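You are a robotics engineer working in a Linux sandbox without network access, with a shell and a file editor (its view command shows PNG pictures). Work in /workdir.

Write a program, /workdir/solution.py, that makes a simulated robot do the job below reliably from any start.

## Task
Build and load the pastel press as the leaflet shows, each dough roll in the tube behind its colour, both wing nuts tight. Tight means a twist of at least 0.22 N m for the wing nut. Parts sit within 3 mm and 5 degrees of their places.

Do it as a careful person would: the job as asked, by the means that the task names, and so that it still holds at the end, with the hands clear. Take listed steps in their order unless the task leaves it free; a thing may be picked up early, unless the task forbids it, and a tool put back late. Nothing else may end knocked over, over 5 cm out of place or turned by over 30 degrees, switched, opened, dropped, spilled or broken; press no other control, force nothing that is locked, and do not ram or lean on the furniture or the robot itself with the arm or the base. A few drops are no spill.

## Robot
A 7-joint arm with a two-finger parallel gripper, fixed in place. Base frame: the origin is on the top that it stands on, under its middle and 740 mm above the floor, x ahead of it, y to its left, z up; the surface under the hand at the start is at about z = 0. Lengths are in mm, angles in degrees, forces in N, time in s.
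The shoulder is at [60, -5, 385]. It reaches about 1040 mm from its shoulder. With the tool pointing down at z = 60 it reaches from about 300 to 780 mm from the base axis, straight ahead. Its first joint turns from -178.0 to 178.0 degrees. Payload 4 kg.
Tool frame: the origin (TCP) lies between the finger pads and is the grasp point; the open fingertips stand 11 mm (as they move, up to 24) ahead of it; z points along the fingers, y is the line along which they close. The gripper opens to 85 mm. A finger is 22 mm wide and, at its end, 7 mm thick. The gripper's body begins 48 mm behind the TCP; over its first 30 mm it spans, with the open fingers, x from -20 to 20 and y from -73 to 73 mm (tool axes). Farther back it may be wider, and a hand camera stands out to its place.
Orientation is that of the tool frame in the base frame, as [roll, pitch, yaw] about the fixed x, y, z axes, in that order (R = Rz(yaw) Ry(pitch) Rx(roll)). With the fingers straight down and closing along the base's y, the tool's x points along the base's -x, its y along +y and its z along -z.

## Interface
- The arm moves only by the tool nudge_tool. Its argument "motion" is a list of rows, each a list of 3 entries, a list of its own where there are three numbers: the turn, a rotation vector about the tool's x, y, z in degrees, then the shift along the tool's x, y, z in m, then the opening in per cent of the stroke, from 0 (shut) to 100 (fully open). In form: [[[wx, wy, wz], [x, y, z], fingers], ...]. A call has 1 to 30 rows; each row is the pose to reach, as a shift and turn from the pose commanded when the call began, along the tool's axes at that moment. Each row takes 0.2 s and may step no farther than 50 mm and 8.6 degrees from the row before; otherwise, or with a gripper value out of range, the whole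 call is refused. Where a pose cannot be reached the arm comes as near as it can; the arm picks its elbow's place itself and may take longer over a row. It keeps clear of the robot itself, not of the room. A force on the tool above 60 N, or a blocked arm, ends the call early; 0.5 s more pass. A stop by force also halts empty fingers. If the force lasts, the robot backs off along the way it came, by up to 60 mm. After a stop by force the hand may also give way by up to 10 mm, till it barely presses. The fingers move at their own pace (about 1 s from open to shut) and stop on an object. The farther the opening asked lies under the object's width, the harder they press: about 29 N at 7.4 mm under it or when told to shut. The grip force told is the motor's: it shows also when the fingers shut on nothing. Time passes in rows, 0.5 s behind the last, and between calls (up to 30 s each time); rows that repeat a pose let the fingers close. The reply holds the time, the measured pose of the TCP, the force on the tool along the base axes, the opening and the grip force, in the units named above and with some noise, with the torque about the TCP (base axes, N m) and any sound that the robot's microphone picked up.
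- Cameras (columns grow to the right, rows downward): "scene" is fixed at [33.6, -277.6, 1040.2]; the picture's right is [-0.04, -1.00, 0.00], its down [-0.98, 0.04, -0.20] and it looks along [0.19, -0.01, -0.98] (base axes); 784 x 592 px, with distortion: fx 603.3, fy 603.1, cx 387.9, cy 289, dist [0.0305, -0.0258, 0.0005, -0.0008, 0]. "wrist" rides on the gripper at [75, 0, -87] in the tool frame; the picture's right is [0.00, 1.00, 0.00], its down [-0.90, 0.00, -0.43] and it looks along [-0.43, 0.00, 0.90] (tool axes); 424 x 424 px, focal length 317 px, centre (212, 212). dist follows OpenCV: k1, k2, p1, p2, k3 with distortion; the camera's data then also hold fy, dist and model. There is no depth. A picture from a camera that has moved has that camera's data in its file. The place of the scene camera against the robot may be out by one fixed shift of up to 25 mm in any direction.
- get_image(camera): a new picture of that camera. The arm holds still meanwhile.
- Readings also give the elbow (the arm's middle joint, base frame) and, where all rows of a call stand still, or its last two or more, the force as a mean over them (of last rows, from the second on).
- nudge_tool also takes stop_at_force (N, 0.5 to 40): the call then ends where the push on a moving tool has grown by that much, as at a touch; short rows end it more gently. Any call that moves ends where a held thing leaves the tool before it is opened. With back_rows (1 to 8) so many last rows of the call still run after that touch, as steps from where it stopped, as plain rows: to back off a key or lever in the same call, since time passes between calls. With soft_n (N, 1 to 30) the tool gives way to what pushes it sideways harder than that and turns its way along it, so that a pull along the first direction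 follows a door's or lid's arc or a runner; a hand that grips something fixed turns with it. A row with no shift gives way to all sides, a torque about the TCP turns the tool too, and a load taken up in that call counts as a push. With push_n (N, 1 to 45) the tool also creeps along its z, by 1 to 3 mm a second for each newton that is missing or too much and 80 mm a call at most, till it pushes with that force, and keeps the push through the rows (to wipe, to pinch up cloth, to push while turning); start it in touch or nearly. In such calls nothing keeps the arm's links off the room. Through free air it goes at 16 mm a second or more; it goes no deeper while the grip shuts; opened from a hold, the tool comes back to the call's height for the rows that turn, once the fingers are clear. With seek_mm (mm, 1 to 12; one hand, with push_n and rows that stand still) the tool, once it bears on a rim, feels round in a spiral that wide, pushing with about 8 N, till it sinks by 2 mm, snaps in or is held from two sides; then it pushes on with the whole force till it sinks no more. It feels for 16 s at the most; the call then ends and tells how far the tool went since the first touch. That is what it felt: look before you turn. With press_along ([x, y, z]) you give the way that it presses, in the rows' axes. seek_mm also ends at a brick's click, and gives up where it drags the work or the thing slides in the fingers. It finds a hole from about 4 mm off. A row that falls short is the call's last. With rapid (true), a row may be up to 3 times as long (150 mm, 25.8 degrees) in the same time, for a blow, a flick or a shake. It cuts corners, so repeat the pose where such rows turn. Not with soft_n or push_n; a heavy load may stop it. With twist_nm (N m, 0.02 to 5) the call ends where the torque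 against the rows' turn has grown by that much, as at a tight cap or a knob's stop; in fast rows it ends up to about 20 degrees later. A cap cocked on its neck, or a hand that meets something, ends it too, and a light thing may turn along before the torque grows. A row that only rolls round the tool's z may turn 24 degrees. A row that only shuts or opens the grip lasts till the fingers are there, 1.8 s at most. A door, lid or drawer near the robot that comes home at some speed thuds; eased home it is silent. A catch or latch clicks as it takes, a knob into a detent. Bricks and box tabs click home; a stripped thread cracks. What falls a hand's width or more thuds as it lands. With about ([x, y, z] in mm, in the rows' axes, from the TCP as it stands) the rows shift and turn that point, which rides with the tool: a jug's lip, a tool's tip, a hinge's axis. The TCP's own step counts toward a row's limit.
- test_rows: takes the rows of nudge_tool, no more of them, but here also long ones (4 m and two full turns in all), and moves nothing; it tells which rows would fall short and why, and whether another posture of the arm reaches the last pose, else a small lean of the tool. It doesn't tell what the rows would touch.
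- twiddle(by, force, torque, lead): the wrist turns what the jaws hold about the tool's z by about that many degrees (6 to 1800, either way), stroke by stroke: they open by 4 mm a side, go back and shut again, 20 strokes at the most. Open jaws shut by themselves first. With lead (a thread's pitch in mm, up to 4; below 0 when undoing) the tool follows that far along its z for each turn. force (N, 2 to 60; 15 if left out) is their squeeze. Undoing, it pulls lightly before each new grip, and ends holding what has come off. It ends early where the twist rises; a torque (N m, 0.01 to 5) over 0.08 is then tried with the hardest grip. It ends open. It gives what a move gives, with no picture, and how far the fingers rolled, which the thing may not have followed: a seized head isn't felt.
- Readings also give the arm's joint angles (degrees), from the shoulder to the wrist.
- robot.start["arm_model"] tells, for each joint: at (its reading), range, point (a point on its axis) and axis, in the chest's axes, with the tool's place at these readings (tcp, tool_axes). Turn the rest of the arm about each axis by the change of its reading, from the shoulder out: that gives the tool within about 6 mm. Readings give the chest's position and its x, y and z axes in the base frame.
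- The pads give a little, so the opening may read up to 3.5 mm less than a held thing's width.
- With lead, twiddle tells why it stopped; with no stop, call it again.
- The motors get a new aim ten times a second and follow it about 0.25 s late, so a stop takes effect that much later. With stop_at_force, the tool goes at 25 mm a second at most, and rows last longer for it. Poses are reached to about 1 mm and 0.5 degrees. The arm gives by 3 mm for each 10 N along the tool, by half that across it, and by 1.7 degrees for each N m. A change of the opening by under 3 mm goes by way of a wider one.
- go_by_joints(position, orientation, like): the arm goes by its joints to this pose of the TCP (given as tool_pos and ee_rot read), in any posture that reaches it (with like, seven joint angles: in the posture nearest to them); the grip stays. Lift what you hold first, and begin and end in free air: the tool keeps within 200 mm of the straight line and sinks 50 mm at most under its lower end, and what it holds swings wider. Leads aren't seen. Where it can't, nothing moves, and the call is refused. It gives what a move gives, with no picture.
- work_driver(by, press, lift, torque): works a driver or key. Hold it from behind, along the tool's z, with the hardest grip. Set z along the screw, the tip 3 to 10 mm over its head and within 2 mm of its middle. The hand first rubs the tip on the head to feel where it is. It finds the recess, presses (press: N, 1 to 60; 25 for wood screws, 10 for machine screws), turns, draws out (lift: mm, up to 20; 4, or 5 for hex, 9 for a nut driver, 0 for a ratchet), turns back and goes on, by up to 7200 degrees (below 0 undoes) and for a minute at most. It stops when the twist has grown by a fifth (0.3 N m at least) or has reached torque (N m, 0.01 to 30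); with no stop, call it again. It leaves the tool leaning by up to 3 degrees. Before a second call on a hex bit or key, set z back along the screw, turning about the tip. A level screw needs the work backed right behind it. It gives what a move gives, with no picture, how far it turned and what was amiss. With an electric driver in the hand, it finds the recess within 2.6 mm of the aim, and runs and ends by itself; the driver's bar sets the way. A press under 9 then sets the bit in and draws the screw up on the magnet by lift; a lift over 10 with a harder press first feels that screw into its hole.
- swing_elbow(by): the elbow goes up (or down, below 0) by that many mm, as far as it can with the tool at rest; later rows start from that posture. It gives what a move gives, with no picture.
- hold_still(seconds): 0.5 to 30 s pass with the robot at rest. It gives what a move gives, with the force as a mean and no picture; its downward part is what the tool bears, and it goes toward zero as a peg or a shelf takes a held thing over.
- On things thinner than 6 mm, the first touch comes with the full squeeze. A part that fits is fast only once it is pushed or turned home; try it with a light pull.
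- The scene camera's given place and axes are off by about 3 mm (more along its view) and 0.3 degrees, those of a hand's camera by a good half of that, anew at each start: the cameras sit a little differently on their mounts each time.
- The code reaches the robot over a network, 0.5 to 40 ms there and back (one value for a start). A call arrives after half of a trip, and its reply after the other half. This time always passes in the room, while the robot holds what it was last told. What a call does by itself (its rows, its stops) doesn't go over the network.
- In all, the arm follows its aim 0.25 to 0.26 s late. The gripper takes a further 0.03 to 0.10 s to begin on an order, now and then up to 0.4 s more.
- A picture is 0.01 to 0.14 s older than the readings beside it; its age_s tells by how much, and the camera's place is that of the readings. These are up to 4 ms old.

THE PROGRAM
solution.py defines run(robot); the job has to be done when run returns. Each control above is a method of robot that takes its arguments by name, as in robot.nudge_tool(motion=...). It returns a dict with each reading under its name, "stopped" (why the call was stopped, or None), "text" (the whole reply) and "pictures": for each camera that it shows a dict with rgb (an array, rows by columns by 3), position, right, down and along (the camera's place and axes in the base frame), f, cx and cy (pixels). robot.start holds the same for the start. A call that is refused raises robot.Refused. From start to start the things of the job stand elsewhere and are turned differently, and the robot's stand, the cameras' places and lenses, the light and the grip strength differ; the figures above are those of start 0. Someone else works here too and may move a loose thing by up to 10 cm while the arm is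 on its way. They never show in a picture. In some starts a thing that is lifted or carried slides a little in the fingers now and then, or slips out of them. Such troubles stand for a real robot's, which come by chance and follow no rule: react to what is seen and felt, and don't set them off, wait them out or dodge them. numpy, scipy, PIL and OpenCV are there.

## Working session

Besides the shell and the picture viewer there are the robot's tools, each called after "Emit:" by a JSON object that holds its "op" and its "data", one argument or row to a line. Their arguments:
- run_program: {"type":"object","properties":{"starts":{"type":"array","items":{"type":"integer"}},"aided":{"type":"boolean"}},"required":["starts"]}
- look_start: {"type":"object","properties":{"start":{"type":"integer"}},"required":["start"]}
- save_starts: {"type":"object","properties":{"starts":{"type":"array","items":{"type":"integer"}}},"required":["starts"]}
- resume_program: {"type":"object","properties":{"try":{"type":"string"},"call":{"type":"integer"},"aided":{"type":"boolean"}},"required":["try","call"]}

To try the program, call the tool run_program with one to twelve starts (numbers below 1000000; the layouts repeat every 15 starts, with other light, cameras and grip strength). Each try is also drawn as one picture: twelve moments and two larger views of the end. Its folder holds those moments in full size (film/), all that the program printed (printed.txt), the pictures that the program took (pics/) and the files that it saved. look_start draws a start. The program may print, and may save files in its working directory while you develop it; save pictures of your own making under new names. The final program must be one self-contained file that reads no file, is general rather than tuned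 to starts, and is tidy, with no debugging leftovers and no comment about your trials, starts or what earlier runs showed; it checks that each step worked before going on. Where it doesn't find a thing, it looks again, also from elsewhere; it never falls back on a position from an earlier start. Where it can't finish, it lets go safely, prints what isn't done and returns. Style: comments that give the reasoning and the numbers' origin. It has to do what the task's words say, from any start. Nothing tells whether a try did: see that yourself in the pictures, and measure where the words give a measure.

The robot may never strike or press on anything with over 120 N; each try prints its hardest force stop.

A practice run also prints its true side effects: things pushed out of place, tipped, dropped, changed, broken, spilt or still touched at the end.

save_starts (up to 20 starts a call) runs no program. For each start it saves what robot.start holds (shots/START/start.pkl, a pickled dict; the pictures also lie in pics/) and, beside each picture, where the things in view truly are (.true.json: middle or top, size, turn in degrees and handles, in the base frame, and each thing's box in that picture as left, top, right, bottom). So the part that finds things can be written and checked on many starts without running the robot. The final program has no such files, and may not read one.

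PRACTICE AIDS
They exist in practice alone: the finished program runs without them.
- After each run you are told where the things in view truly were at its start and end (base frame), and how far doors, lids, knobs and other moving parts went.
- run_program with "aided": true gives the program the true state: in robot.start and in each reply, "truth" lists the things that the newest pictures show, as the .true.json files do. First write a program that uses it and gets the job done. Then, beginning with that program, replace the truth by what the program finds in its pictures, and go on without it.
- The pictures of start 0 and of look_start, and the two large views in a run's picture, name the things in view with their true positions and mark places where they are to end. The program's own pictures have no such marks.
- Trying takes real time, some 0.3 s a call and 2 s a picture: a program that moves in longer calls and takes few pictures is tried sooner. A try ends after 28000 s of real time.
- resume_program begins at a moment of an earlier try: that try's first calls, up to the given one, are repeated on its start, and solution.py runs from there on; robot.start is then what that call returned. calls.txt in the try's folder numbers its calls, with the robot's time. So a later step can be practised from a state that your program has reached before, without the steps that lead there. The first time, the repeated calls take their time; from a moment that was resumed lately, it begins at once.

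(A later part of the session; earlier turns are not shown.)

```bash
cd /workdir && cat src/10_geometry.py src/20_models.py src/30_vision.py
```

```text
import math
from functools import lru_cache
from itertools import islice, product

import cv2
import numpy as np
from scipy import ndimage, optimize
from scipy.spatial.transform import Rotation

# ---------------------------------------------------------------------------
# Geometry. Lengths are in mm, angles in degrees; a pose is a 4 x 4 matrix.
# ---------------------------------------------------------------------------

X, Y, Z = np.eye(3)


def unit(v):
    return v / np.maximum(np.linalg.norm(v, axis=-1, keepdims=True), 1e-9)


def pose(place=(0, 0, 0), axes=None):
    T = np.eye(4)
    T[:3, 3] = place
    if axes is not None:
        T[:3, :3] = axes
    return T


def shift(x, y, z):
    return pose((x, y, z))


def turn(axis, degrees=1.0):
    """The pose that turns by degrees times the length of axis."""
    return pose(axes=cv2.Rodrigues(np.radians(np.asarray(axis, float) * degrees))[0])


def turn_vector(T):
    return Rotation.from_matrix(T[:3, :3]).as_rotvec(degrees=True)


def inverse(T):
    return np.linalg.inv(T)


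def apply(T, points):
    return np.asarray(points, float) @ T[:3, :3].T + T[:3, 3]


def heading(v):
    return math.degrees(math.atan2(v[1], v[0]))


def angle_between(a, b):
    return math.degrees(math.acos(max(-1, min(a @ b / math.sqrt((a @ a) * (b @ b)), 1))))


def flat_pose(x, y, z, yaw):
    return shift(x, y, z) @ turn(Z, yaw)


def difference(A, B):
    """Shift and turn from pose A to pose B, in A's axes."""
    D = inverse(A) @ B
    return D[:3, 3], turn_vector(D)


def between(A, B, share):
    move, rotation = difference(A, B)
    return A @ pose(move * share) @ turn(rotation, share)


class Solid:
    """A box, or a cylinder along its own z, given by its middle and half sizes."""

    def __init__(self, T, half, is_round):
        self.T, self.half, self.is_round = T, np.array(half, float), is_round
        self.radius = np.sqrt(self.half @ self.half)

    def moved(self, T):
        return Solid(T @ self.T, self.half, self.is_round)

    def distance(self, points):
        """Signed distance of the points from the surface, below 0 inside."""
        p = (points - self.T[:3, 3]) @ self.T[:3, :3]
        x, y, z = (np.abs(p[..., i]) for i in range(3))
        beyond = [np.hypot(x, y) - self.half[0]] if self.is_round else [x - self.half[0], y - self.half[1]]
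        beyond = np.array(beyond + [z - self.half[2]])
        return np.sqrt(np.square(np.maximum(beyond, 0)).sum(0)) + np.minimum(beyond.max(0), 0)

    def crossing(self, points, eye, grow=0.0):
        """Where the lines from the points (0) to the eye (1) leave the solid, grown by that much; 0 if they miss it."""
        p = (points - self.T[:3, 3]) @ self.T[:3, :3]
        d = (eye - points) @ self.T[:3, :3]
        d[np.abs(d) < 1e-9] = 1e-9
        half = self.half + grow
        a, b = (-half - p) / d, (half - p) / d
        enter, leave = np.minimum(a, b), np.maximum(a, b)
        if self.is_round:
            dd = (d[:, :2] ** 2).sum(1)
            mid = -(p[:, :2] * d[:, :2]).sum(1) / dd
            square = mid ** 2 - ((p[:, :2] ** 2).sum(1) - half[0] ** 2) / dd
            width = np.where(square > 0, np.sqrt(np.abs(square)), -1)
            enter[:, :2], leave[:, :2] = (mid - width)[:, None], (mid + width)[:, None]
        leave = np.minimum(leave.min(1), 1)
        return leave * (np.maximum(enter.max(1), 0) < leave)

    def outline(self):
        """Few points that span the solid: a long one gets rings of them all along."""
        ring = circle(0, 0, 0, 1, 0.4)[0][:, :2] if self.is_round else [(1, 1), (1, -1), (-1, 1), (-1, -1)]
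        levels = np.linspace(-1, 1, int(self.half[2] / 25) + 2)
        return apply(self.T, np.c_[np.tile(ring, (len(levels), 1)), levels.repeat(len(ring))] * self.half)

    def surface(self, step):
        """Points on the surface, about a step apart."""
        ticks = [np.linspace(-h, h, int(np.ceil(2 * h / step)) + 1) for h in self.half]
        if self.is_round:
            r = self.half[0]
            rings = [(r, z) for z in ticks[2]]
            rings += [(s, z) for s in np.arange(0, r - step / 2, step) for z in ticks[2][[0, -1]]]
            p = np.vstack([circle(0, 0, z, s, step)[0] for s, z in rings])
        else:
            p = np.stack(np.meshgrid(*ticks), -1).reshape(-1, 3)
            p = p[(np.abs(p) > self.half - 1e-6).any(1)]
        return apply(self.T, p)


def box(x, y, z):
    """A box from its ranges along the three axes."""
    low, high = np.sort([x, y, z]).T
    return Solid(pose((low + high) / 2), (high - low) / 2, False)


def cylinder(radius, z, x=0, y=0):
    return Solid(shift(x, y, (z[0] + z[1]) / 2), (radius, radius, abs(z[1] - z[0]) / 2), True)


def line(a, b, step=3.0):
    """Points and tangents along a straight edge; its corners are left out."""
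    a, b = np.array(a, float), np.array(b, float)
    n = max(int(np.linalg.norm(b - a) / step), 1)
    return a + np.outer((np.arange(n) + 0.5) / n, b - a), np.tile(unit(b - a), (n, 1))


def circle(x, y, z, radius, step=1.6):
    n = max(int(2 * np.pi * radius / step), 8)
    a = np.arange(n) * 2 * np.pi / n
    c, s = np.cos(a), np.sin(a)
    return np.c_[x + radius * c, y + radius * s, np.full(n, z)], np.c_[-s, c, np.zeros(n)]


def join(curves):
    return tuple(np.vstack(part) for part in zip(*curves))


def rectangle(x, y, z, corner=0.0, step=3.0):
    """The four sides of a level rectangle, less its rounded corners."""
    return join([line((x[0] + corner, v, z), (x[1] - corner, v, z), step) for v in y]
                + [line((u, y[0] + corner, z), (u, y[1] - corner, z), step) for u in x])


def box_edges(x, y, z, corner=1.0, step=3.0):
    return join([rectangle(x, y, h, corner, step) for h in z]
                + [line((u, v, z[0]), (u, v, z[1]), step) for u in x for v in y])


# ---------------------------------------------------------------------------
# The parts, as measured in close hand-camera pictures. Each one's origin is in
# the middle of its underside, with x along its length.
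# ---------------------------------------------------------------------------

BOARD_TOP = 8.0
PLATE_TOP = 18.0                      # of the press base
SLAB_TOP = PLATE_TOP + 16.0
BLOCK_TOP = SLAB_TOP + 22.0
TUBE_TOP = SLAB_TOP + 55.0
ROLL_TOP = SLAB_TOP + 38.0
RAM_TOP = ROLL_TOP + 40.0
BAR_TOP = RAM_TOP + 16.0
STUD_TOP = 140.0
STUDS = (-92.0, 92.0)
BORES = (-54.0, -18.0, 18.0, 54.0)    # of the block; the colour chips lie in front of them
CHIP_Y = -43.5
NUT_HEIGHT = 12.0                     # of its hub
PITCH = 1.5                           # the studs are M10
RACK_COLUMNS = (-78.0, -26.0, 26.0, 78.0)
RACK_ROWS = {"roll": -58.0, "ram": 0.0, "tube": 58.0}
RACK_TOP = 10.0
RACK_PLACE = shift(255, -20, BOARD_TOP)    # the rack is fixed to the board


class Model:
    """A part's solids, the edges that it shows, and the cylinders whose outline it shows."""

    def __init__(self, name, solids, edges, outlined=(), rounded=(), sunken=(), is_round=False):
        self.name, self.solids, self.outlined, self.is_round = name, solids, outlined, is_round
        # A rounded edge shows only as an outline, where just one of its faces is seen: (curve, their normals).
        self.rounded = rounded
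        # An edge at the foot of a chamfer is seen through the face that it lies in: (curve, that face's z).
        self.sunken = sunken
        self.points, self.tangents = join(edges)
        self.surface = np.vstack([s.surface(max(4.0, s.half.max() / 12)) for s in solids])
        self.middle = (self.surface.min(0) + self.surface.max(0)) / 2
        self.size = np.ptp(self.surface, axis=0)
        self.radius = np.linalg.norm(self.surface - self.middle, axis=1).max()

    def contour(self, eye):
        """Edge points and tangents for an eye at that place in the part's frame."""
        curves = [(self.points, self.tangents)]
        for (points, tangents), side, top in self.rounded:
            outline = ((eye - points) * side).sum(1) * ((eye - points) @ top) < 0
            curves.append((points[outline], tangents[outline]))
        for (points, tangents), face in self.sunken:
            if (eye[2] - face) / (face - points[0, 2]) > 20:
                curves.append((points + (eye - points) * (face - points[0, 2]) / (eye[2] - points[0, 2]), tangents))
        for c in self.outlined:
            middle, (r, _, h) = c.T[:3, 3], c.half
            to_eye = (eye - middle) * (1, 1, 0)
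            near = r / np.linalg.norm(to_eye)
            if near < 0.9:
                e = unit(to_eye)
                for side in (-1, 1):
                    p = middle + r * (near * e + side * np.sqrt(1 - near ** 2) * np.cross(Z, e))
                    curves.append(line(p - h * Z, p + h * Z, 2.0))
        return join(curves)


def plank(name, length, width, height, holes=()):
    ranges = (-length / 2, length / 2), (-width / 2, width / 2), (0, height)
    rims = [circle(x, 0, height, r) for x, r in holes]
    return Model(name, [box(*ranges)], [box_edges(*ranges)] + rims)


def make_base():
    # The plate's edges are rounded: its outline runs 4 mm over its foot and 2 mm under its top.
    plate = (-110, 110), (-55, 55), (4, PLATE_TOP - 2)
    studs = [cylinder(5, (PLATE_TOP, STUD_TOP - 1), x) for x in STUDS]
    threads = [cylinder(5, (104, STUD_TOP - 1), x) for x in STUDS]
    rim = box((-80, 80), (-30, 30), (PLATE_TOP - 2, PLATE_TOP + 4))
    label = PLATE_TOP + 0.3
    edges = [rectangle(*plate[:2], 4, corner=4)]
    edges += [line((x, -52, label), (x, -35, label), 2) for x in (-80.3, 80.3)]
    edges += [rectangle((x - 14.2, x + 14.2), (CHIP_Y - 8, CHIP_Y + 8), label, 4, 2) for x in BORES]
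    edges += [circle(x, 0, STUD_TOP, 4.0, 0.8) for x in STUDS]
    rounded = [(line((-106, 55 * s, 16), (106, 55 * s, 16)), s * Y, Z) for s in (-1, 1)]
    rounded += [(line((110 * s, -51, 16), (110 * s, 51, 16)), s * X, Z) for s in (-1, 1)]
    core = box((-106, 106), (-51, 51), (0, PLATE_TOP))
    return Model("base", [core, box(*plate), rim] + studs, edges, threads, rounded)


def make_rack():
    body = (-105, 105), (-85, 85), (0, RACK_TOP)
    holes = [circle(x, RACK_ROWS["ram"], RACK_TOP, 8.5, 1.0) for x in RACK_COLUMNS]
    return Model("rack", [box(*body)], [rectangle(*body[:2], RACK_TOP, 2, 5)] + holes)


def make_turned(name, steps, rims, rounded_rims=(), sunken_rims=()):
    solids = [cylinder(r, z) for r, z in steps]
    rounded = [(circle(0, 0, z, r), circle(0, 0, 0, r)[0], Z) for r, z in rounded_rims]
    sunken = [(circle(0, 0, z, r), face) for r, z, face in sunken_rims]
    return Model(name, solids, [circle(0, 0, z, r) for r, z in rims], solids, rounded, sunken, is_round=True)


def make_nut():
    hub = cylinder(11, (0, NUT_HEIGHT))
    wings = [box((side * 10, side * 24), (-2.5, 2.5), (4, 24)) for side in (-1, 1)]
    edges = [circle(0, 0, NUT_HEIGHT, 11, 1.2), circle(0, 0, 0, 11), circle(0, 0, NUT_HEIGHT, 5, 1.0)]
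    edges += [line((side * 14, y, 21), (side * 22, y, 21), 1.2) for side in (-1, 1) for y in (-2.5, 2.5)]
    return Model("wing nut", [hub] + wings, edges, [hub])


BOARD = Model("board", [box((-380, 380), (-115, 115), (0, BOARD_TOP))],
              [rectangle((-380, 380), (-115, 115), BOARD_TOP, 2, 8)])
RACK = make_rack()
BASE = make_base()
SLAB = plank("slab", 150, 50, 16)
BLOCK = plank("block", 212, 44, 22, [(x, 11.5) for x in BORES] + [(x, 5.5) for x in STUDS])
BAR = plank("bar", 212, 30, 16, [(x, 5.6) for x in STUDS])
TUBE = make_turned("tube", [(11, (0, 55))], [(11, 0), (10.9, 54.8)], sunken_rims=[(7.9, 53.9, 55), (7.9, 1.1, 0)])
ROLL = make_turned("roll", [(7.5, (0, 38))], [(7.3, 0)], [(7.3, 38)])
RAM = make_turned("ram", [(7.5, (0, 26)), (11, (26, 40))], [(7.3, 0), (11, 26), (10.8, 40)])
NUT = make_nut()


class Group:
    """Things that move as one, in the frame of the first. It can be fitted like a model."""

    def __init__(self, things):
        self.members = [(t.model, inverse(things[0].T) @ t.T) for t in things]
        self.solids = [s.moved(T) for model, T in self.members for s in model.solids]
        self.middle = things[0].model.middle

    def contour(self, eye):
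        curves = [(T, model.contour(apply(inverse(T), eye))) for model, T in self.members]
        return join([(apply(T, points), tangents @ T[:3, :3].T) for T, (points, tangents) in curves])


class Thing:
    """A part of the job and where it is believed to be."""

    def __init__(self, model, T, colour=None):
        self.model, self.T, self.colour = model, T, colour

    def __str__(self):
        return f"{self.colour} {self.model.name}" if self.colour else self.model.name

    @property
    def middle(self):
        return apply(self.T, self.model.middle)

    def solids(self):
        return [s.moved(self.T) for s in self.model.solids]


# ---------------------------------------------------------------------------
# The hand, in the tool frame, from the data sheet and side views of it.
# ---------------------------------------------------------------------------

STROKE = 85.0
PAD_HALF = 11.0
# The hand camera's place and axes (right, down, along): it looks in by 25.5 degrees.
MOUNT = shift(75, 0, -87.4) @ turn(Y, -25.5) @ turn(Z, 90)


def fingertip(opening):
    """How far the tips stand ahead of the TCP: they swing on links 57 mm long."""
    return np.sqrt(57.2 ** 2 - (opening / 2 - 5.2) ** 2) - 32.6


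def finger_solids(opening):
    tip, y = fingertip(opening), opening / 2
    pads = [box((-PAD_HALF, PAD_HALF), (s * y, s * (y + 7)), (tip - 38, tip)) for s in (-1, 1)]
    backs = [box((-8, 8), (s * (y + 7), s * (y + 13.5)), (tip - 38, tip - 6)) for s in (-1, 1)]
    return pads + backs


def body_solids(opening):
    tip, y = fingertip(opening), opening / 2
    links = []
    for s in (-1, 1):
        links += [box((-17.5, 17.5), (s * y, s * (y + 15)), (tip - 52, tip - 38)),
                  box((-14, 14), (s * y, s * (y + 32)), (tip - 62, tip - 41)),
                  box((-14, 14), (0, s * max(y + 32, 56)), (tip - 82, tip - 62)),
                  box((-14, 14), (0, s * max(y + 32, 67)), (-92, tip - 82))]
    camera = Solid(MOUNT @ shift(0, 0, -13), (13, 13, 12), False)
    return links + [box((-20, 20), (-42, 42), (-101, -48)), cylinder(39, (-300, -101)),
                    box((-54, -30), (-19, 19), (-119, -82)), camera, box((37, 70), (-6, 6), (-126, -104)),
                    box((33, 78), (-46, 46), (-165, -139)), cylinder(55, (-360, -230))]


def hand_in_view(tool, opening):
    """The parts of the hand that its camera can see: the fingers, their links and the palm."""
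    return [s.moved(tool) for s in finger_solids(opening) + body_solids(opening)[:9]]


# ---------------------------------------------------------------------------
# Seeing: a part's edges are projected into the pictures and its pose is moved
# till they lie on the edges found there.
# ---------------------------------------------------------------------------

# Ranges of the three tone values for each colour, once the camera's cast is taken out.
TONES = {
    "green": ((3.2, 5.6), (-0.26, -0.11), (-0.2, 0.03)),      # the table, and the press base
    "board": ((3.8, 5.6), (0.04, 0.15), (-0.3, -0.12)),
    "rack": ((3.8, 5.6), (0.16, 0.3), (-0.42, -0.24)),
    "walnut": ((3.4, 5.1), (0.17, 0.32), (-0.2, -0.06)),
    "white": ((4.85, 5.6), (-0.03, 0.04), (-0.07, 0.03)),
    "pale": ((3.8, 5.6), (-0.04, 0.08), (-0.12, 0.06)),       # white, in the shade of a tube
    "steel": ((4.35, 5.6), (-0.06, 0.04), (-0.06, 0.08)),
    "black": ((2.0, 4.45), (-0.06, 0.05), (-0.05, 0.1)),
    "brass": ((2.8, 5.4), (0.08, 0.7), (-2.5, -0.6)),
    "yellow": ((3.6, 5.4), (0.15, 0.38), (-1.2, -0.62)),
    "blue": ((3.0, 5.2), (-0.4, -0.05), (0.5, 1.2)),
    "brown": ((3.2, 5.0), (0.45, 0.8), (-0.4, -0.12)),
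}
TONE_BLUR = np.array([0.12, 0.03, 0.04], np.float32)
TABLE_TONE = np.array([0, -0.17, -0.10])
DOUGH = ("yellow", "blue", "brown", "white")
WOODS = ("board", "rack", "walnut")
GROUND = WOODS + ("green",)


class Camera:
    """A pinhole camera at a pose, with the solids of the hand in front of it."""

    def __init__(self, T, focal, centre, size, hand=()):
        self.T, self.focal, self.centre, self.size, self.hand = T, focal, centre, size, list(hand)

    @property
    def eye(self):
        return self.T[:3, 3]

    def project(self, points):
        p = (points - self.eye) @ self.T[:3, :3]
        return p[..., :2] / np.maximum(p[..., 2:], 1.0) * self.focal + self.centre

    def ray(self, pixels):
        p = (np.asarray(pixels, float) - self.centre) / self.focal
        return np.concatenate([p, np.ones_like(p[..., :1])], -1) @ self.T[:3, :3].T

    def on_level(self, pixels, z):
        d = self.ray(pixels)
        return self.eye + d * (z - self.eye[2]) / np.minimum(d[..., 2:], -1e-3)

    def inside(self, pixels, border=3):
        return ((pixels > border) & (pixels < self.size - 1 - border)).all(-1)

    def sees(self, points, others=()):
        """Which points are in the picture and hidden neither by the hand nor by other solids."""
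        seen = self.inside(self.project(points))
        if not seen.any():
            return seen
        # Only solids that reach into the cone from the eye round the points can hide any.
        rays = unit(points[seen] - self.eye)
        middle = unit(rays.mean(0))
        cone = np.arccos(min((rays @ middle).min(), 1))
        for solids, grow in ((self.hand, 1.5), (others, -0.4)):
            for solid in solids:
                to = solid.T[:3, 3] - self.eye
                far = np.sqrt(to @ to)
                if far < solid.radius + 3 or np.arccos(to @ middle / far * 0.999999) < cone + np.arcsin((solid.radius + 3) / far):
                    seen[seen] = solid.crossing(points[seen], self.eye, grow) == 0
        return seen


class View(Camera):
    """A picture, freed of distortion, with its camera."""

    def __init__(self, picture):
        u, _, vt = np.linalg.svd(np.c_[picture["right"], picture["down"], picture["along"]])
        self.given = pose(picture["position"], u @ vt)
        rgb = picture["rgb"]
        focal = np.array([picture["f"], picture.get("fy", picture["f"])])
        centre = np.array([picture["cx"], picture["cy"]]) - 0.5    # counted from a pixel's middle
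        super().__init__(self.given, focal, centre, np.array(rgb.shape[1::-1]))
        if "dist" in picture:
            K = np.array([[focal[0], 0, centre[0]], [0, focal[1], centre[1]], [0, 0, 1]])
            rgb = cv2.undistort(rgb, K, np.array(picture["dist"], float))
        self.rgb = rgb  #dev
        self.smooth = cv2.GaussianBlur(rgb.astype(np.float32), (0, 0), 0.6)
        # Tone: the log of the brightness, and the logs of red and of blue over green.
        log = np.log(self.smooth + 8)
        self.tone = np.dstack([log.mean(2), log[..., 0] - log[..., 1], log[..., 2] - log[..., 1]])
        self.likenesses = {}

    @property
    def tool(self):
        """The tool's pose when a picture of the hand camera was taken."""
        return self.given @ inverse(MOUNT)

    def remove_cast(self, cast):
        """Takes the camera's tint out of the tones; an overexposed pixel has lost some or all of it already."""
        overexposed = self.smooth.max(2, keepdims=True) > 250
        self.tone -= np.where(overexposed, np.clip(self.tone, np.minimum(cast, 0), np.maximum(cast, 0)), cast)
        self.likenesses = {}

    def likeness(self, colours):
        """For each pixel, 0 to 1: how much it looks like one of these colours."""
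        if colours not in self.likenesses:
            # Only the ground's is needed all the time; keeping them all would fill the memory.
            self.likenesses, maps = {key: value for key, value in self.likenesses.items() if key == GROUND}, []
            for low, high in (np.array(TONES[colour], np.float32).T for colour in colours):
                beyond = np.maximum(np.maximum(low - self.tone, self.tone - high), 0) / TONE_BLUR
                maps.append(np.exp(-0.5 * np.square(beyond).sum(2)))
            self.likenesses[colours] = np.max(maps, 0)
        return self.likenesses[colours]

    def cover(self, solids):
        """The pixels that these solids cover."""
        mask = np.zeros(self.size[::-1], np.uint8)
        for solid in solids:
            points = solid.outline()
            points = points[(points - self.eye) @ self.T[:3, 2] > 10]
            if len(points) > 2:
                corners = np.round(self.project(points) * 8).astype(np.int32)
                cv2.fillConvexPoly(mask, cv2.convexHull(corners), 1, shift=3)
        return mask

    def sample(self, pixels, image=None):
        """The image's values at an array of pixel places."""
        image = self.smooth if image is None else image
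        flat = pixels.reshape(-1, 2).astype(np.float32)
        # remap takes maps with sides under 32768 only, so the list is folded.
        folded = np.pad(flat, ((0, -len(flat) % 512 + 512), (0, 0))).reshape(-1, 512, 2)
        values = cv2.remap(image, folded, None, cv2.INTER_LINEAR, borderMode=cv2.BORDER_REPLICATE)
        return values.reshape(-1, *image.shape[2:])[:len(flat)].reshape(pixels.shape[:-1] + image.shape[2:])

    def contour(self, model, T, others=()):
        """The visible edge points of a part, with their pixels and normals in the picture."""
        points, tangents = model.contour(apply(inverse(T), self.eye))
        points, tangents = apply(T, points), tangents @ T[:3, :3].T
        seen = self.sees(points, [s.moved(T) for s in model.solids] + list(others))
        points, tangents = points[seen], tangents[seen]
        pixels = self.project(points)
        along = self.project(points + 0.1 * tangents) - pixels
        # An edge seen nearly end-on is crowded into few pixels and has no direction.
        scale = 0.1 * self.focal[0] / np.linalg.norm(points - self.eye, axis=1)
        keep = np.linalg.norm(along, axis=1) > 0.3 * scale
        along = unit(along[keep])
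        return points[keep], pixels[keep], np.c_[-along[:, 1], along[:, 0]]

    def find_edges(self, pixels, normals, reach):
        """Offset in pixels along each normal to the nearest clear edge, and its weight (0 to 1)."""
        steps = np.arange(-np.ceil(reach) - 1.5, np.ceil(reach) + 1.6, 0.5)
        sideways = normals[:, ::-1] * (1, -1)
        grid = pixels[:, None] + steps[:, None] * normals[:, None]
        left, mid, right = (self.sample(grid + s * sideways[:, None]) for s in (-1, 0, 1))
        profile = (left + mid + right) / 3
        across = np.linalg.norm(profile[:, 2:] - profile[:, :-2], axis=2)
        lengthwise = np.linalg.norm(right - left, axis=2)[:, 1:-1] / 2
        # A step counts against the local brightness, as edges in shade are fainter.
        floor = 2.0 + 0.025 * profile[:, 1:-1].mean(2)
        before, here, after = across[:, :-2], across[:, 1:-1], across[:, 2:]
        steps, floor, lengthwise = steps[2:-2], floor[:, 1:-1], lengthwise[:, 1:-1]
        clear = (here >= before) & (here > after) & (here > floor) & (lengthwise < 0.6 * here)
        strength = clear * here / (here + 2 * floor)
        best = np.argmax(strength * np.exp(-0.5 * (steps / (0.8 * reach)) ** 2), axis=1)
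        i = np.arange(len(best)), best
        bend = np.minimum(before[i] - 2 * here[i] + after[i], -1e-6)
        return steps[best] + np.clip(0.25 * (before[i] - after[i]) / bend, -0.25, 0.25), strength[i]

    def slopes(self, points, normals):
        """How many pixels each point moves along its normal per mm along the base axes."""
        p = (points - self.eye) @ self.T[:3, :3]
        n = normals * self.focal / p[:, 2:]
        return np.c_[n, -(n * p[:, :2]).sum(1) / p[:, 2]] @ self.T[:3, :3].T


def colour_cast(views):
    """The tint that the camera and the light add, judged by the table: the greenest large area."""
    tones = np.vstack([view.tone[::4, ::4].reshape(-1, 3) for view in views])
    tones = tones[(tones[:, 0] > 3.6) & (np.abs(tones[:, 2] - TABLE_TONE[2]) < 0.35)]
    table = np.percentile(tones[:, 1], 12)
    for _ in range(3):
        near = tones[np.abs(tones[:, 1] - table) < 0.05]
        table = np.median(near[:, 1])
    return ((np.median(near, 0) - TABLE_TONE) * (0, 1, 1)).astype(np.float32)


def edge_equations(view, model, T, others, reach, pivot):
    """Rows that tie a small shift and turn of the part about the pivot to the edges' offsets."""
    points, pixels, normals = view.contour(model, T, others)
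    offsets, weights = view.find_edges(pixels, normals, reach)
    slopes = view.slopes(points, normals)
    return np.c_[slopes, np.radians(np.cross(points - pivot, slopes))], offsets, weights


def robust_solve(A, b, weights, stiffness, pull, scale):
    """Least squares with a prior, in which rows far off by the scale count little."""
    x = np.zeros(A.shape[1])
    for _ in range(4):
        # Edge points scatter by about 0.3 pixel and neighbours err alike: 0.6 pixel each.
        w = weights / (1 + ((b - A @ x) / scale) ** 2) ** 2 / 0.6 ** 2
        H = (A * w[:, None]).T @ A + stiffness
        x = np.linalg.solve(H, A.T @ (w * b) + pull)
    return x, H


def moved_about(T, pivot, step):
    return pose(pivot + step[:3]) @ turn(step[3:]) @ pose(-pivot) @ T


def support(views, model, T, others=()):
    """The share of the part's visible edge points that lie on an edge, and their number."""
    hits = []
    for view in views:
        _, pixels, normals = view.contour(model, T, others)
        offsets, weights = view.find_edges(pixels, normals, 1.0)
        hits.append(np.minimum(weights / 0.5, 1) * np.exp(-0.5 * (offsets / 0.9) ** 2))
    hits = np.concatenate(hits)
    return hits.sum() / (len(hits) + 5), len(hits)


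def fit(views, model, T, spread, others=(), reaches=(5, 3, 2, 1.5, 1.5), axes=np.eye(3), pivot=None):
    """The part's pose that best fits the views.

    spread holds how far the pose may be from T: mm along and degrees about the given axes.
    """
    pivot = apply(T, model.middle) if pivot is None else pivot
    frame = np.kron(np.eye(2), axes)
    stiffness = frame @ np.diag(1 / np.square(np.array(spread, float))) @ frame.T
    total = np.zeros(6)
    for reach in reaches:
        now = moved_about(T, pivot, total)
        rows = [edge_equations(v, model, now, others, reach, pivot + total[:3]) for v in views]
        A, b, w = (np.concatenate(part) for part in zip(*rows))
        total += robust_solve(A, b, w, stiffness, -stiffness @ total, 0.6 * reach)[0]
    return moved_about(T, pivot, total)


def fit_tall(views, model, T, spread, others):
    """The best fit of the press and its support, begun from several tilts.

    A degree of tilt moves the studs' ends by 2.4 mm, which takes them out of the edges' reach.
    """
    tilts = [(0, 0)] + [(1.4 * math.cos(a), 1.4 * math.sin(a)) for a in np.arange(6) * math.pi / 3]
    foot = apply(T, PLATE_TOP * Z)
    fits = [fit(views, model, moved_about(T, foot, np.r_[0, 0, 0, tilt, 0]), spread, others) for tilt in tilts]
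    return max(((T, support(views, model, T, others)[0]) for T in fits), key=lambda entry: entry[1])


def calibrate(views, things, spreads):
    """The hand camera's true pose against its given one, from parts seen from several sides.

    The parts' poses and the camera's are fitted together; views and things are updated.
    """
    # The mount is off by about 2 mm and 0.2 degrees.
    spread = np.concatenate([[2.5, 2.5, 2.5, 0.3, 0.3, 0.3]] + list(spreads))
    stiffness = np.diag(1 / np.square(spread))
    starts, pivots = [t.T for t in things], [t.middle for t in things]
    total = np.zeros(len(spread))
    for reach in (5, 4, 3, 2, 1.5, 1.5, 1.5):
        rows = []
        for view in views:
            for i, thing in enumerate(things):
                others = [s for t in things if t is not thing for s in t.solids()]
                J, b, w = edge_equations(view, thing.model, thing.T, others, reach, thing.middle)
                A = np.zeros((len(b), len(total)))
                A[:, 6 * i + 6:6 * i + 12] = J
                # Moving the camera shows like moving the part the other way.
                about_eye = J[:, 3:] + np.radians(np.cross(thing.middle - view.eye, J[:, :3]))
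                A[:, :6] = -np.c_[J[:, :3] @ view.T[:3, :3], about_eye @ view.T[:3, :3]]
                rows.append((A, b, w))
        A, b, w = (np.concatenate(part) for part in zip(*rows))
        total += robust_solve(A, b, w, stiffness, -stiffness @ total, 0.6 * reach)[0]
        correction = pose(total[:3]) @ turn(total[3:6])
        for view in views:
            view.T = view.given @ correction
        for i, thing in enumerate(things):
            thing.T = moved_about(starts[i], pivots[i], total[6 * i + 6:6 * i + 12])
    return correction
```

```bash
cd /workdir && cat src/40_kinematics.py src/50_arm.py src/55_room.py
```

```text
# ---------------------------------------------------------------------------
# The arm's geometry, for judging poses and ways before they are tried.
# ---------------------------------------------------------------------------

class Kinematics:
    """The arm with its elbow straight up (third joint at 0), which has a closed-form solution."""

    def __init__(self, model, chest):
        self.range = np.array(model["range"], float)
        points, axes = np.array(model["point"]) + chest, unit(np.array(model["axis"]))
        tool = pose(np.array(model["tcp"]) + chest, np.array(model["tool_axes"]).T)
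        # Turn every joint back to 0, where the arm stands straight up.
        T, upright = np.eye(4), []
        for point, axis, reading in zip(points, axes, model["at"]):
            upright.append(apply(T, point))
            T = T @ pose(point) @ turn(axis, -reading) @ pose(-point)
        tool = T @ tool
        self.shoulder = np.array([*upright[0][:2], upright[1][2]])
        self.upper_arm = upright[3][2] - upright[1][2]
        self.forearm = upright[5][2] - upright[3][2]
        self.hand = tool[2, 3] - upright[5][2]
        self.sideways = upright[5][1] - upright[0][1]
        self.flange = turn(Z, heading(tool[:3, 0]))

    def joints(self, T):
        """Joint angles for a tool pose, or None where the arm is too short or too long for it."""
        shape = self.shape(T)
        if shape is None:
            return None
        bearing, pitch, elbow, ahead, aside, twist = shape
        fifth, sixth = self.wrist(ahead, aside)
        return np.array([bearing, pitch, 0, elbow, fifth, sixth, twist - fifth])

    @staticmethod
    def wrist(ahead, aside):
        """The fifth and sixth joints for a bend of the wrist."""
        way, bend = heading((ahead, aside)), math.hypot(ahead, aside)
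        if abs(way) > 115:
            way, bend = way - math.copysign(180, way), -bend
        # A slight bend to the side is made by swinging the elbow, not by whirling the fifth joint.
        return way * min(abs(bend) / 20, 1), bend

    def shape(self, T):
        """The angles of shoulder and elbow, the wrist's bend ahead and aside, and its twist.

        Unlike the joints, these change smoothly where the wrist is straight.
        """
        x, y, z = (T[:3, 3] - self.hand * T[:3, 2] - self.shoulder).tolist()
        out = math.sqrt(max(x * x + y * y - self.sideways ** 2, 1.0))
        a, b = self.upper_arm, self.forearm
        cosine = (out * out + z * z - a * a - b * b) / (2 * a * b)
        if abs(cosine) >= 1:
            return None
        elbow = math.acos(cosine)
        pitch = math.atan2(out, z) - math.atan2(b * math.sin(elbow), a + b * cosine)
        bearing = math.atan2(y, x) - math.atan2(self.sideways, out)
        c, s, C, S = math.cos(bearing), math.sin(bearing), math.cos(pitch + elbow), math.sin(pitch + elbow)
        forearm = np.array([[C * c, C * s, -S], [-s, c, 0], [S * c, S * s, C]])
        R = (forearm @ T[:3, :3] @ self.flange[:3, :3].T).tolist()
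        sine = math.hypot(R[0][2], R[1][2]) + 1e-9
        scale = heading((R[2][2], sine)) / sine
        ahead, aside = R[0][2] * scale, -R[1][2] * scale
        fifth = self.wrist(ahead, aside)[0]
        last = (heading((R[0][0] + R[1][1], R[0][1] - R[1][0])) - fifth + 180) % 360 - 180
        return [math.degrees(bearing), math.degrees(pitch), math.degrees(elbow), ahead, aside, fifth + last]

    def tool(self, shape):
        bearing, pitch, elbow, ahead, aside, twist = shape
        T = pose(self.shoulder) @ turn(Z, bearing) @ turn(Y, pitch) @ shift(0, self.sideways, self.upper_arm)
        T = T @ turn(Y, elbow) @ shift(0, 0, self.forearm) @ turn((aside, ahead, 0))
        return T @ turn(Z, -twist) @ shift(0, 0, self.hand) @ self.flange

    def slack(self, T):
        """Degrees left to the nearest joint limit or to a straight elbow; below 0 if none."""
        q = self.joints(T)
        if q is None:
            return -90.0
        # Near full stretch 20 degrees of the elbow are only 11 mm; a folded one gives 5 mm a degree.
        # From 85 degrees on, the elbow has to dodge the stand's pole, which uses up range of the last joint.
        dodge = max(q[0] - 85, 0)
        return min(150 + q[0], 0.4 * (135 - q[0]), q[3] - 20, 3 * (self.range[3, 1] - 2 - q[3]),
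                   self.range[5, 1] - 6 - abs(q[5]), self.range[6, 1] - 8 - abs(q[6]) - 2 * dodge)

    def centred(self, T):
        """The tool's pose rolled so that the last joint is in the middle of its range."""
        joints = self.joints(T)
        return T if joints is None else T @ turn(Z, joints[6])


# ---------------------------------------------------------------------------
# Moving: poses in the base frame are turned into rows for the robot.
# ---------------------------------------------------------------------------

class Trouble(Exception):
    """A step did not work out; it may be tried again."""


def straight(A, B, step=25.0):
    """Poses from A (left out) to B, that many mm and at most 8 degrees apart."""
    move, rotation = difference(A, B)
    n = int(max(np.linalg.norm(move) / step, np.linalg.norm(rotation) / 8) + 0.999) or 1
    return [A @ pose(move * k / n) @ turn(rotation, k / n) for k in range(1, n + 1)]


class Arm:
    """The robot, with its newest readings."""

    def __init__(self, robot):
        self.robot = robot
        start = robot.start
        self.kinematics = Kinematics(start["arm_model"], np.array(start["chest position"]))
        self.lens = View(start["pictures"]["wrist"])
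        self.correction = np.eye(4)     # of the hand camera's given pose
        self.cast = 0.0                 # of its colours
        # The tool's reading lies a fixed fraction of a mm off the frame of the camera's poses.
        self.offset = self.lens.tool[:3, 3] - start["tool_pos"]
        self.read(start)
        self.asked = min(self.opening, STROKE)
        self.aim = self.T               # where the motors' present order takes a free tool
        self.axes = self.T[:3, :3]      # of that order itself, along which the rows count

    def read(self, reply):
        axes = Rotation.from_euler("xyz", reply["ee_rot"], degrees=True).as_matrix()
        self.T = pose(reply["tool_pos"] + self.offset, axes)
        self.opening = reply["grip_width"]
        self.force = np.array(reply.get("mean force", reply["contact_force"]))
        self.torque = np.array(reply["wrist_torque"])
        self.joints = np.array(reply["joint angles"])
        self.stopped = reply["stopped"]

    def nudge(self, rows, **options):
        """One call of rows (turn, shift in mm), with the fingers left as they were asked."""
        motion = [[list(map(float, rotation)), [float(v) / 1000 for v in move], 100 * self.asked / STROKE]
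                  for rotation, move in rows]
        try:
            self.read(self.robot.nudge_tool(motion=motion, **options))
        except self.robot.Refused as refusal:
            raise Trouble(f"a move was refused: {refusal}") from refusal

    def call(self, poses, **options):
        """One call through the poses. True if the last one was reached."""
        self.nudge([(difference(self.aim, T)[1], (T - self.aim)[:3, 3] @ self.axes) for T in poses], **options)
        return self.arrive(poses[-1], self.axes @ self.aim[:3, :3].T @ poses[-1][:3, :3])

    def arrive(self, goal, axes):
        miss, twist = (np.linalg.norm(v) for v in difference(goal, self.T))
        if self.stopped or miss > 6 or twist > 3:
            self.aim, self.axes = self.T, self.T[:3, :3]
            return False
        # A move ends with a steady error and a fresh one of about 0.4 mm. Taking over less than
        # half of each small miss learns the first without chasing the second.
        self.aim, self.axes = between(goal, self.T, 0.4 if miss < 1.8 else 0.8), axes
        return True

    def yield_to(self, rows, **options):
        """A call in which something holds the tool, so that a miss says nothing about the arm."""
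        self.nudge(rows, **options)
        self.aim, self.axes = self.T, self.T[:3, :3]

    def roll(self, degrees, step, **options):
        """Rolls the tool about its z by up to 180 degrees, that many a row; gives how far it came."""
        before, n = self.T, int(abs(degrees) / step + 0.999)
        self.yield_to([(degrees * min(k / n, 1) * Z, 0 * Z) for k in range(1, n + 3)], **options)
        return (difference(before, self.T)[1][2] - degrees / 2 + 180) % 360 - 180 + degrees / 2

    def by_joints(self, T):
        """Goes to T in the posture that the ways are planned with; rows let the elbow drift."""
        angles = Rotation.from_matrix(T[:3, :3]).as_euler("xyz", degrees=True)
        self.read(self.robot.go_by_joints(position=list(T[:3, 3] - self.offset), orientation=list(angles),
                                          like=list(self.kinematics.joints(T))))
        return self.arrive(T, T[:3, :3])

    def follow(self, poses, **options):
        """Goes through any number of poses and comes to rest; False if stopped on the way."""
        while poses:
            # Taking over a miss must not make the first row too long, and a turn vector ends at 180.
            poses = straight(self.aim, poses[0], 48) + poses[1:]
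            n = 1
            while n < min(len(poses), 28) and np.linalg.norm(difference(self.aim, poses[n])[1]) < 165:
                n += 1
            # The last row is held, so that the arm is at rest when the readings are taken.
            if not self.call(poses[:n] + [poses[n - 1]] * 2, **options):
                return False
            poses = poses[n:]
        return True

    def line(self, T, step=25.0, **options):
        return self.follow(straight(self.aim, T, step), **options)

    def set_fingers(self, opening):
        opens, self.asked = opening > self.opening, float(np.clip(opening, 0, STROKE))
        self.nudge([(0 * Z, 0 * Z)] * 2)
        if opens:
            self.aim = pose(self.T[:3, 3], self.aim[:3, :3])     # the tool is free now

    def picture(self, camera="wrist"):
        view = View(self.robot.get_image(camera=camera)["pictures"][camera])
        if camera == "wrist":
            view.T = view.given @ self.correction
            view.remove_cast(self.cast)
            view.hand = hand_in_view(view.tool, self.opening)
        return view


# ---------------------------------------------------------------------------
# The room: what stands where, whether the hand fits, and ways from pose to pose.
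# ---------------------------------------------------------------------------

SAFE_LEVEL = BOARD_TOP + STUD_TOP + 25    # over the studs, wherever the press may have been put

# The robot's own stand: plate, pedestal, pole with its flange, and the arm's column.
STAND = [box((-95, 122), (-133, 217), (67, 101)), cylinder(113, (0, 67)),
         cylinder(45, (100, 1500), -58, 170), cylinder(50, (100, 440), 60, 0)]
TABLE = box((-3000, 3000), (-3000, 3000), (-100, 0))
# In the board's frame. Till they are seen, leaflets are taken to lean back from 50 mm behind it all along.
WALL = box((-1500, 1500), (345, 500), (0, 1500))
LEAFLETS = box((-1500, 1500), (0, 340), (-250, 0)).moved(shift(0, 165, 0) @ turn(X, 53))


def clustered(points, spare):
    """The points and their spare room in bunches of 12 neighbours, with a ball round each bunch."""
    bunches, pending = [], [np.arange(len(points))]
    while pending:
        members = pending.pop()
        if len(members) <= 12:
            bunches.append(np.resize(members, 12))
        else:
            order = members[np.argsort(points[members, np.ptp(points[members], axis=0).argmax()])]
            pending += np.split(order, [12 * -(-len(order) // 24)])
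    points, spare = points[bunches], spare[bunches]
    middles = points.mean(1)
    return points, spare, middles, (np.linalg.norm(points - middles[:, None], axis=2) + spare).max(1)


@lru_cache(maxsize=None)
def hand_bunches(opening):
    fingers = np.vstack([s.surface(4.5) for s in finger_solids(opening)])
    body = np.vstack([s.surface(10.0 if s.half[2] < 50 else 25.0) for s in body_solids(opening)])
    # The body's measures are less sure than the fingers', and its points lie farther apart: 4 mm spare.
    return clustered(np.vstack([fingers, body]), np.r_[np.zeros(len(fingers)), np.full(len(body), 4.0)])


@lru_cache(maxsize=None)
def part_bunches(model):
    return clustered(model.surface, np.zeros(len(model.surface)))


class Load:
    """The hand at one opening and what it holds, as bunches of points in the tool frame."""

    def __init__(self, opening, thing=None, grip=None):
        self.thing, bunches = thing, hand_bunches(round(opening))
        if thing is not None:
            points, spare, middles, radii = part_bunches(thing.model)
            carried = apply(inverse(grip), points), spare, apply(inverse(grip), middles), radii
            bunches = map(np.concatenate, zip(bunches, carried))
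        self.points, self.spare, self.middles, self.radii = bunches

    def lowest(self, T):
        return (self.points.reshape(-1, 3) @ T[2, :3]).min() + T[2, 3]


class Room:
    def __init__(self, kinematics):
        self.kinematics = kinematics
        self.fixed = STAND + [TABLE]
        self.things = []
        self.board = self.rack = self.clutter = None
        self.press = []         # the base, and the parts that have been put on it

    def set_board(self, T):
        """Begins an empty room round a board at T."""
        self.board, self.rack = Thing(BOARD, T), Thing(RACK, T @ RACK_PLACE)
        self.things, self.press = [self.board, self.rack], []
        self.fixed = STAND + [TABLE, WALL.moved(T), LEAFLETS.moved(T)]

    def add(self, thing):
        self.things.append(thing)
        if thing.model is BASE:
            self.press = [thing]

    def forget(self, thing):
        self.things = [t for t in self.things if t is not thing]
        self.press = [t for t in self.press if t is not thing]

    def loose(self):
        return [t for t in self.things if t not in (self.board, self.rack, *self.press)]

    def set_clutter(self, clutter):
        self.clutter = clutter
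        self.fixed[-1] = clutter

    def move_press(self, T):
        motion = T @ inverse(self.press[0].T)
        for thing in self.press:
            thing.T = motion @ thing.T

    def levels(self, points, *but):
        """The height of what lies under each point, be it the table or a flat part."""
        heights = np.zeros(len(points))
        for thing in self.things:
            if thing not in but and thing.model.radius > 40:
                slab = thing.solids()[0]
                x, y, z = (slab.T[:3, i] for i in range(3))
                top = slab.T[:3, 3] + z * np.sign(z[2]) * slab.half[2]
                level = top[2] - (points - top)[:, :2] @ z[:2] / z[2]
                on = np.c_[points[:, :2], level] - top
                over = (np.abs(on @ x) < slab.half[0]) & (np.abs(on @ y) < slab.half[1])
                heights = np.where(over, np.maximum(heights, level), heights)
        return heights

    def in_rack(self, thing):
        """Whether the thing stands in one of the rack's holes, which go right through."""
        if abs(thing.T[2, 2]) < 0.9 or thing.model.name not in RACK_ROWS:
            return False
        x, y, _ = np.abs(apply(inverse(self.rack.T), thing.middle))
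        return np.hypot(np.abs(x - np.array(RACK_COLUMNS)).min(), min(y, abs(y - RACK_ROWS["tube"]))) < 6

    def rack_top(self, thing):
        return self.rack.solids() if self.in_rack(thing) else []

    def solids(self, *but):
        return [s for t in self.things if t not in but for s in t.solids()]

    def gaps(self, poses, load, but, reach):
        """The room between the load at these poses and each solid that comes within reach of it."""
        poses = np.array(poses)
        axes, places = poses[:, :3, :3].transpose(0, 2, 1), poses[:, None, :3, 3]
        middles = load.middles @ axes + places
        flat = np.ascontiguousarray(middles.reshape(-1, 3).T)
        low, high, radii = flat.min(1), flat.max(1), np.tile(load.radii, len(poses))
        for solid in self.fixed + self.solids(load.thing, *but):
            middle = solid.T[:3, 3]
            outside = np.maximum(np.maximum(low - middle, middle - high), 0)
            if math.sqrt(outside @ outside) < solid.radius + reach + 30:
                i, k = np.divmod(np.flatnonzero(solid.distance(flat.T) - radii < reach), len(load.radii))
                if len(i):
                    points = load.points[k] @ axes[i] + places[i]
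                    yield (solid.distance(points.reshape(-1, 3)) - load.spare[k].ravel()).min()

    def gap(self, T, load, *but):
        """The room round the load, up to 10 mm."""
        return min([10, *self.gaps([T], load, but, 10)])

    def clear(self, poses, load, margin, *but):
        return all(gap >= margin for gap in self.gaps(poses, load, but, margin))

    def free(self, poses, load, margin, *but, slack=0):
        return all(self.kinematics.slack(T) > slack for T in poses) and self.clear(poses, load, margin, *but)

    def swing(self, A, B, step):
        """Poses from A to B with the joints turning evenly, which keeps them within their limits."""
        a, b = self.kinematics.shape(A), self.kinematics.shape(B)
        if a is None or b is None:
            return straight(A, B, step)
        fine = [self.kinematics.tool(q) for q in np.linspace(a, b, 12)]
        longest = max(max(np.linalg.norm(move) / step, np.linalg.norm(rotation) / 7.5)
                      for move, rotation in map(difference, fine, fine[1:]))
        return [self.kinematics.tool(q) for q in np.linspace(a, b, int(11 * longest) + 2)[1:]]

    def way_up(self, T, load, level=SAFE_LEVEL):
        """Corners of a way from T to where the load is over that level, or None."""
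        rise = level - load.lowest(T)
        if rise <= 0:
            return [T]
        # A pose that is already too near something, or a limit, may be left in any way that is no worse.
        margin, slack = min(self.gap(T, load), 8) - 1, min(self.kinematics.slack(T) - 1, 0)
        outward = heading(T[:3, 3] - self.kinematics.shoulder)
        # Straight up; else slanting, as close to the shoulder or far from it; else out from under
        # something first.
        for level_first, aside in ((0, 0), (0, 50), (0, 110), (1, 40), (1, 90), (1, 150)):
            for bearing in (0, 180, 45, -45, 90, -90, 135, -135)[:8 if aside else 1]:
                side = pose(apply(turn(Z, outward + bearing), aside * X))
                corners = [T] + [side @ T] * level_first + [shift(0, 0, rise) @ side @ T]
                legs = (straight(A, B, 14) for A, B in zip(corners, corners[1:]))
                if (self.free(corners[-1:], load, 10, slack=slack)
                        and all(self.free(leg, load, margin, slack=slack) for leg in legs)):
                    return corners
        return None

    def way_across(self, A, B, load):
        """Corners of a way between two high poses, or None."""
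        routes, a, b = [[A, B]], self.kinematics.shape(A), self.kinematics.shape(B)
        if a and b:
            # A wide swing may graze the wall or the stand's pole: then the arm is drawn in on the way.
            drawn_in = self.kinematics.tool([(a[0] + b[0]) / 2, 10, 100, 70, 0, (a[5] + b[5]) / 2])
            C, D = (self.kinematics.tool([0.75 * q[0], *q[1:]]) for q in (a, b))
            routes += [[A, drawn_in, B], [A, C, drawn_in, B], [A, drawn_in, D, B]]
        margin = min(self.gap(A, load) - 1, 8)
        for corners in routes:
            if all(self.clear(self.swing(C, D, 25), load, margin) for C, D in zip(corners, corners[1:])):
                return corners
        return None

    def way(self, A, B, load, step):
        """Poses from A to B that keep the load clear of everything, or None."""
        if difference(A, B)[0] @ difference(A, B)[0] < 150 ** 2 or min(load.lowest(A), load.lowest(B)) > SAFE_LEVEL:
            direct = self.swing(A, B, 20)
            if self.clear(direct, load, 12):
                return self.swing(A, B, step)
        for level in SAFE_LEVEL + np.array([0, 60, 120]):
            up, down = self.way_up(A, load, level), self.way_up(B, load, level)
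            across = up and down and self.way_across(up[-1], down[-1], load)
            if across:
                # The arm cuts corners by what it lags, a row or two, so each corner is held.
                poses = [P for C, D in zip(up, up[1:]) for P in straight(C, D, 25) + [D]]
                poses += [P for C, D in zip(across, across[1:]) for P in self.swing(C, D, step) + [D]]
                return poses + [P for C, D in zip(down[::-1], down[-2::-1]) for P in straight(C, D, 25) + [D]]
        return None
```

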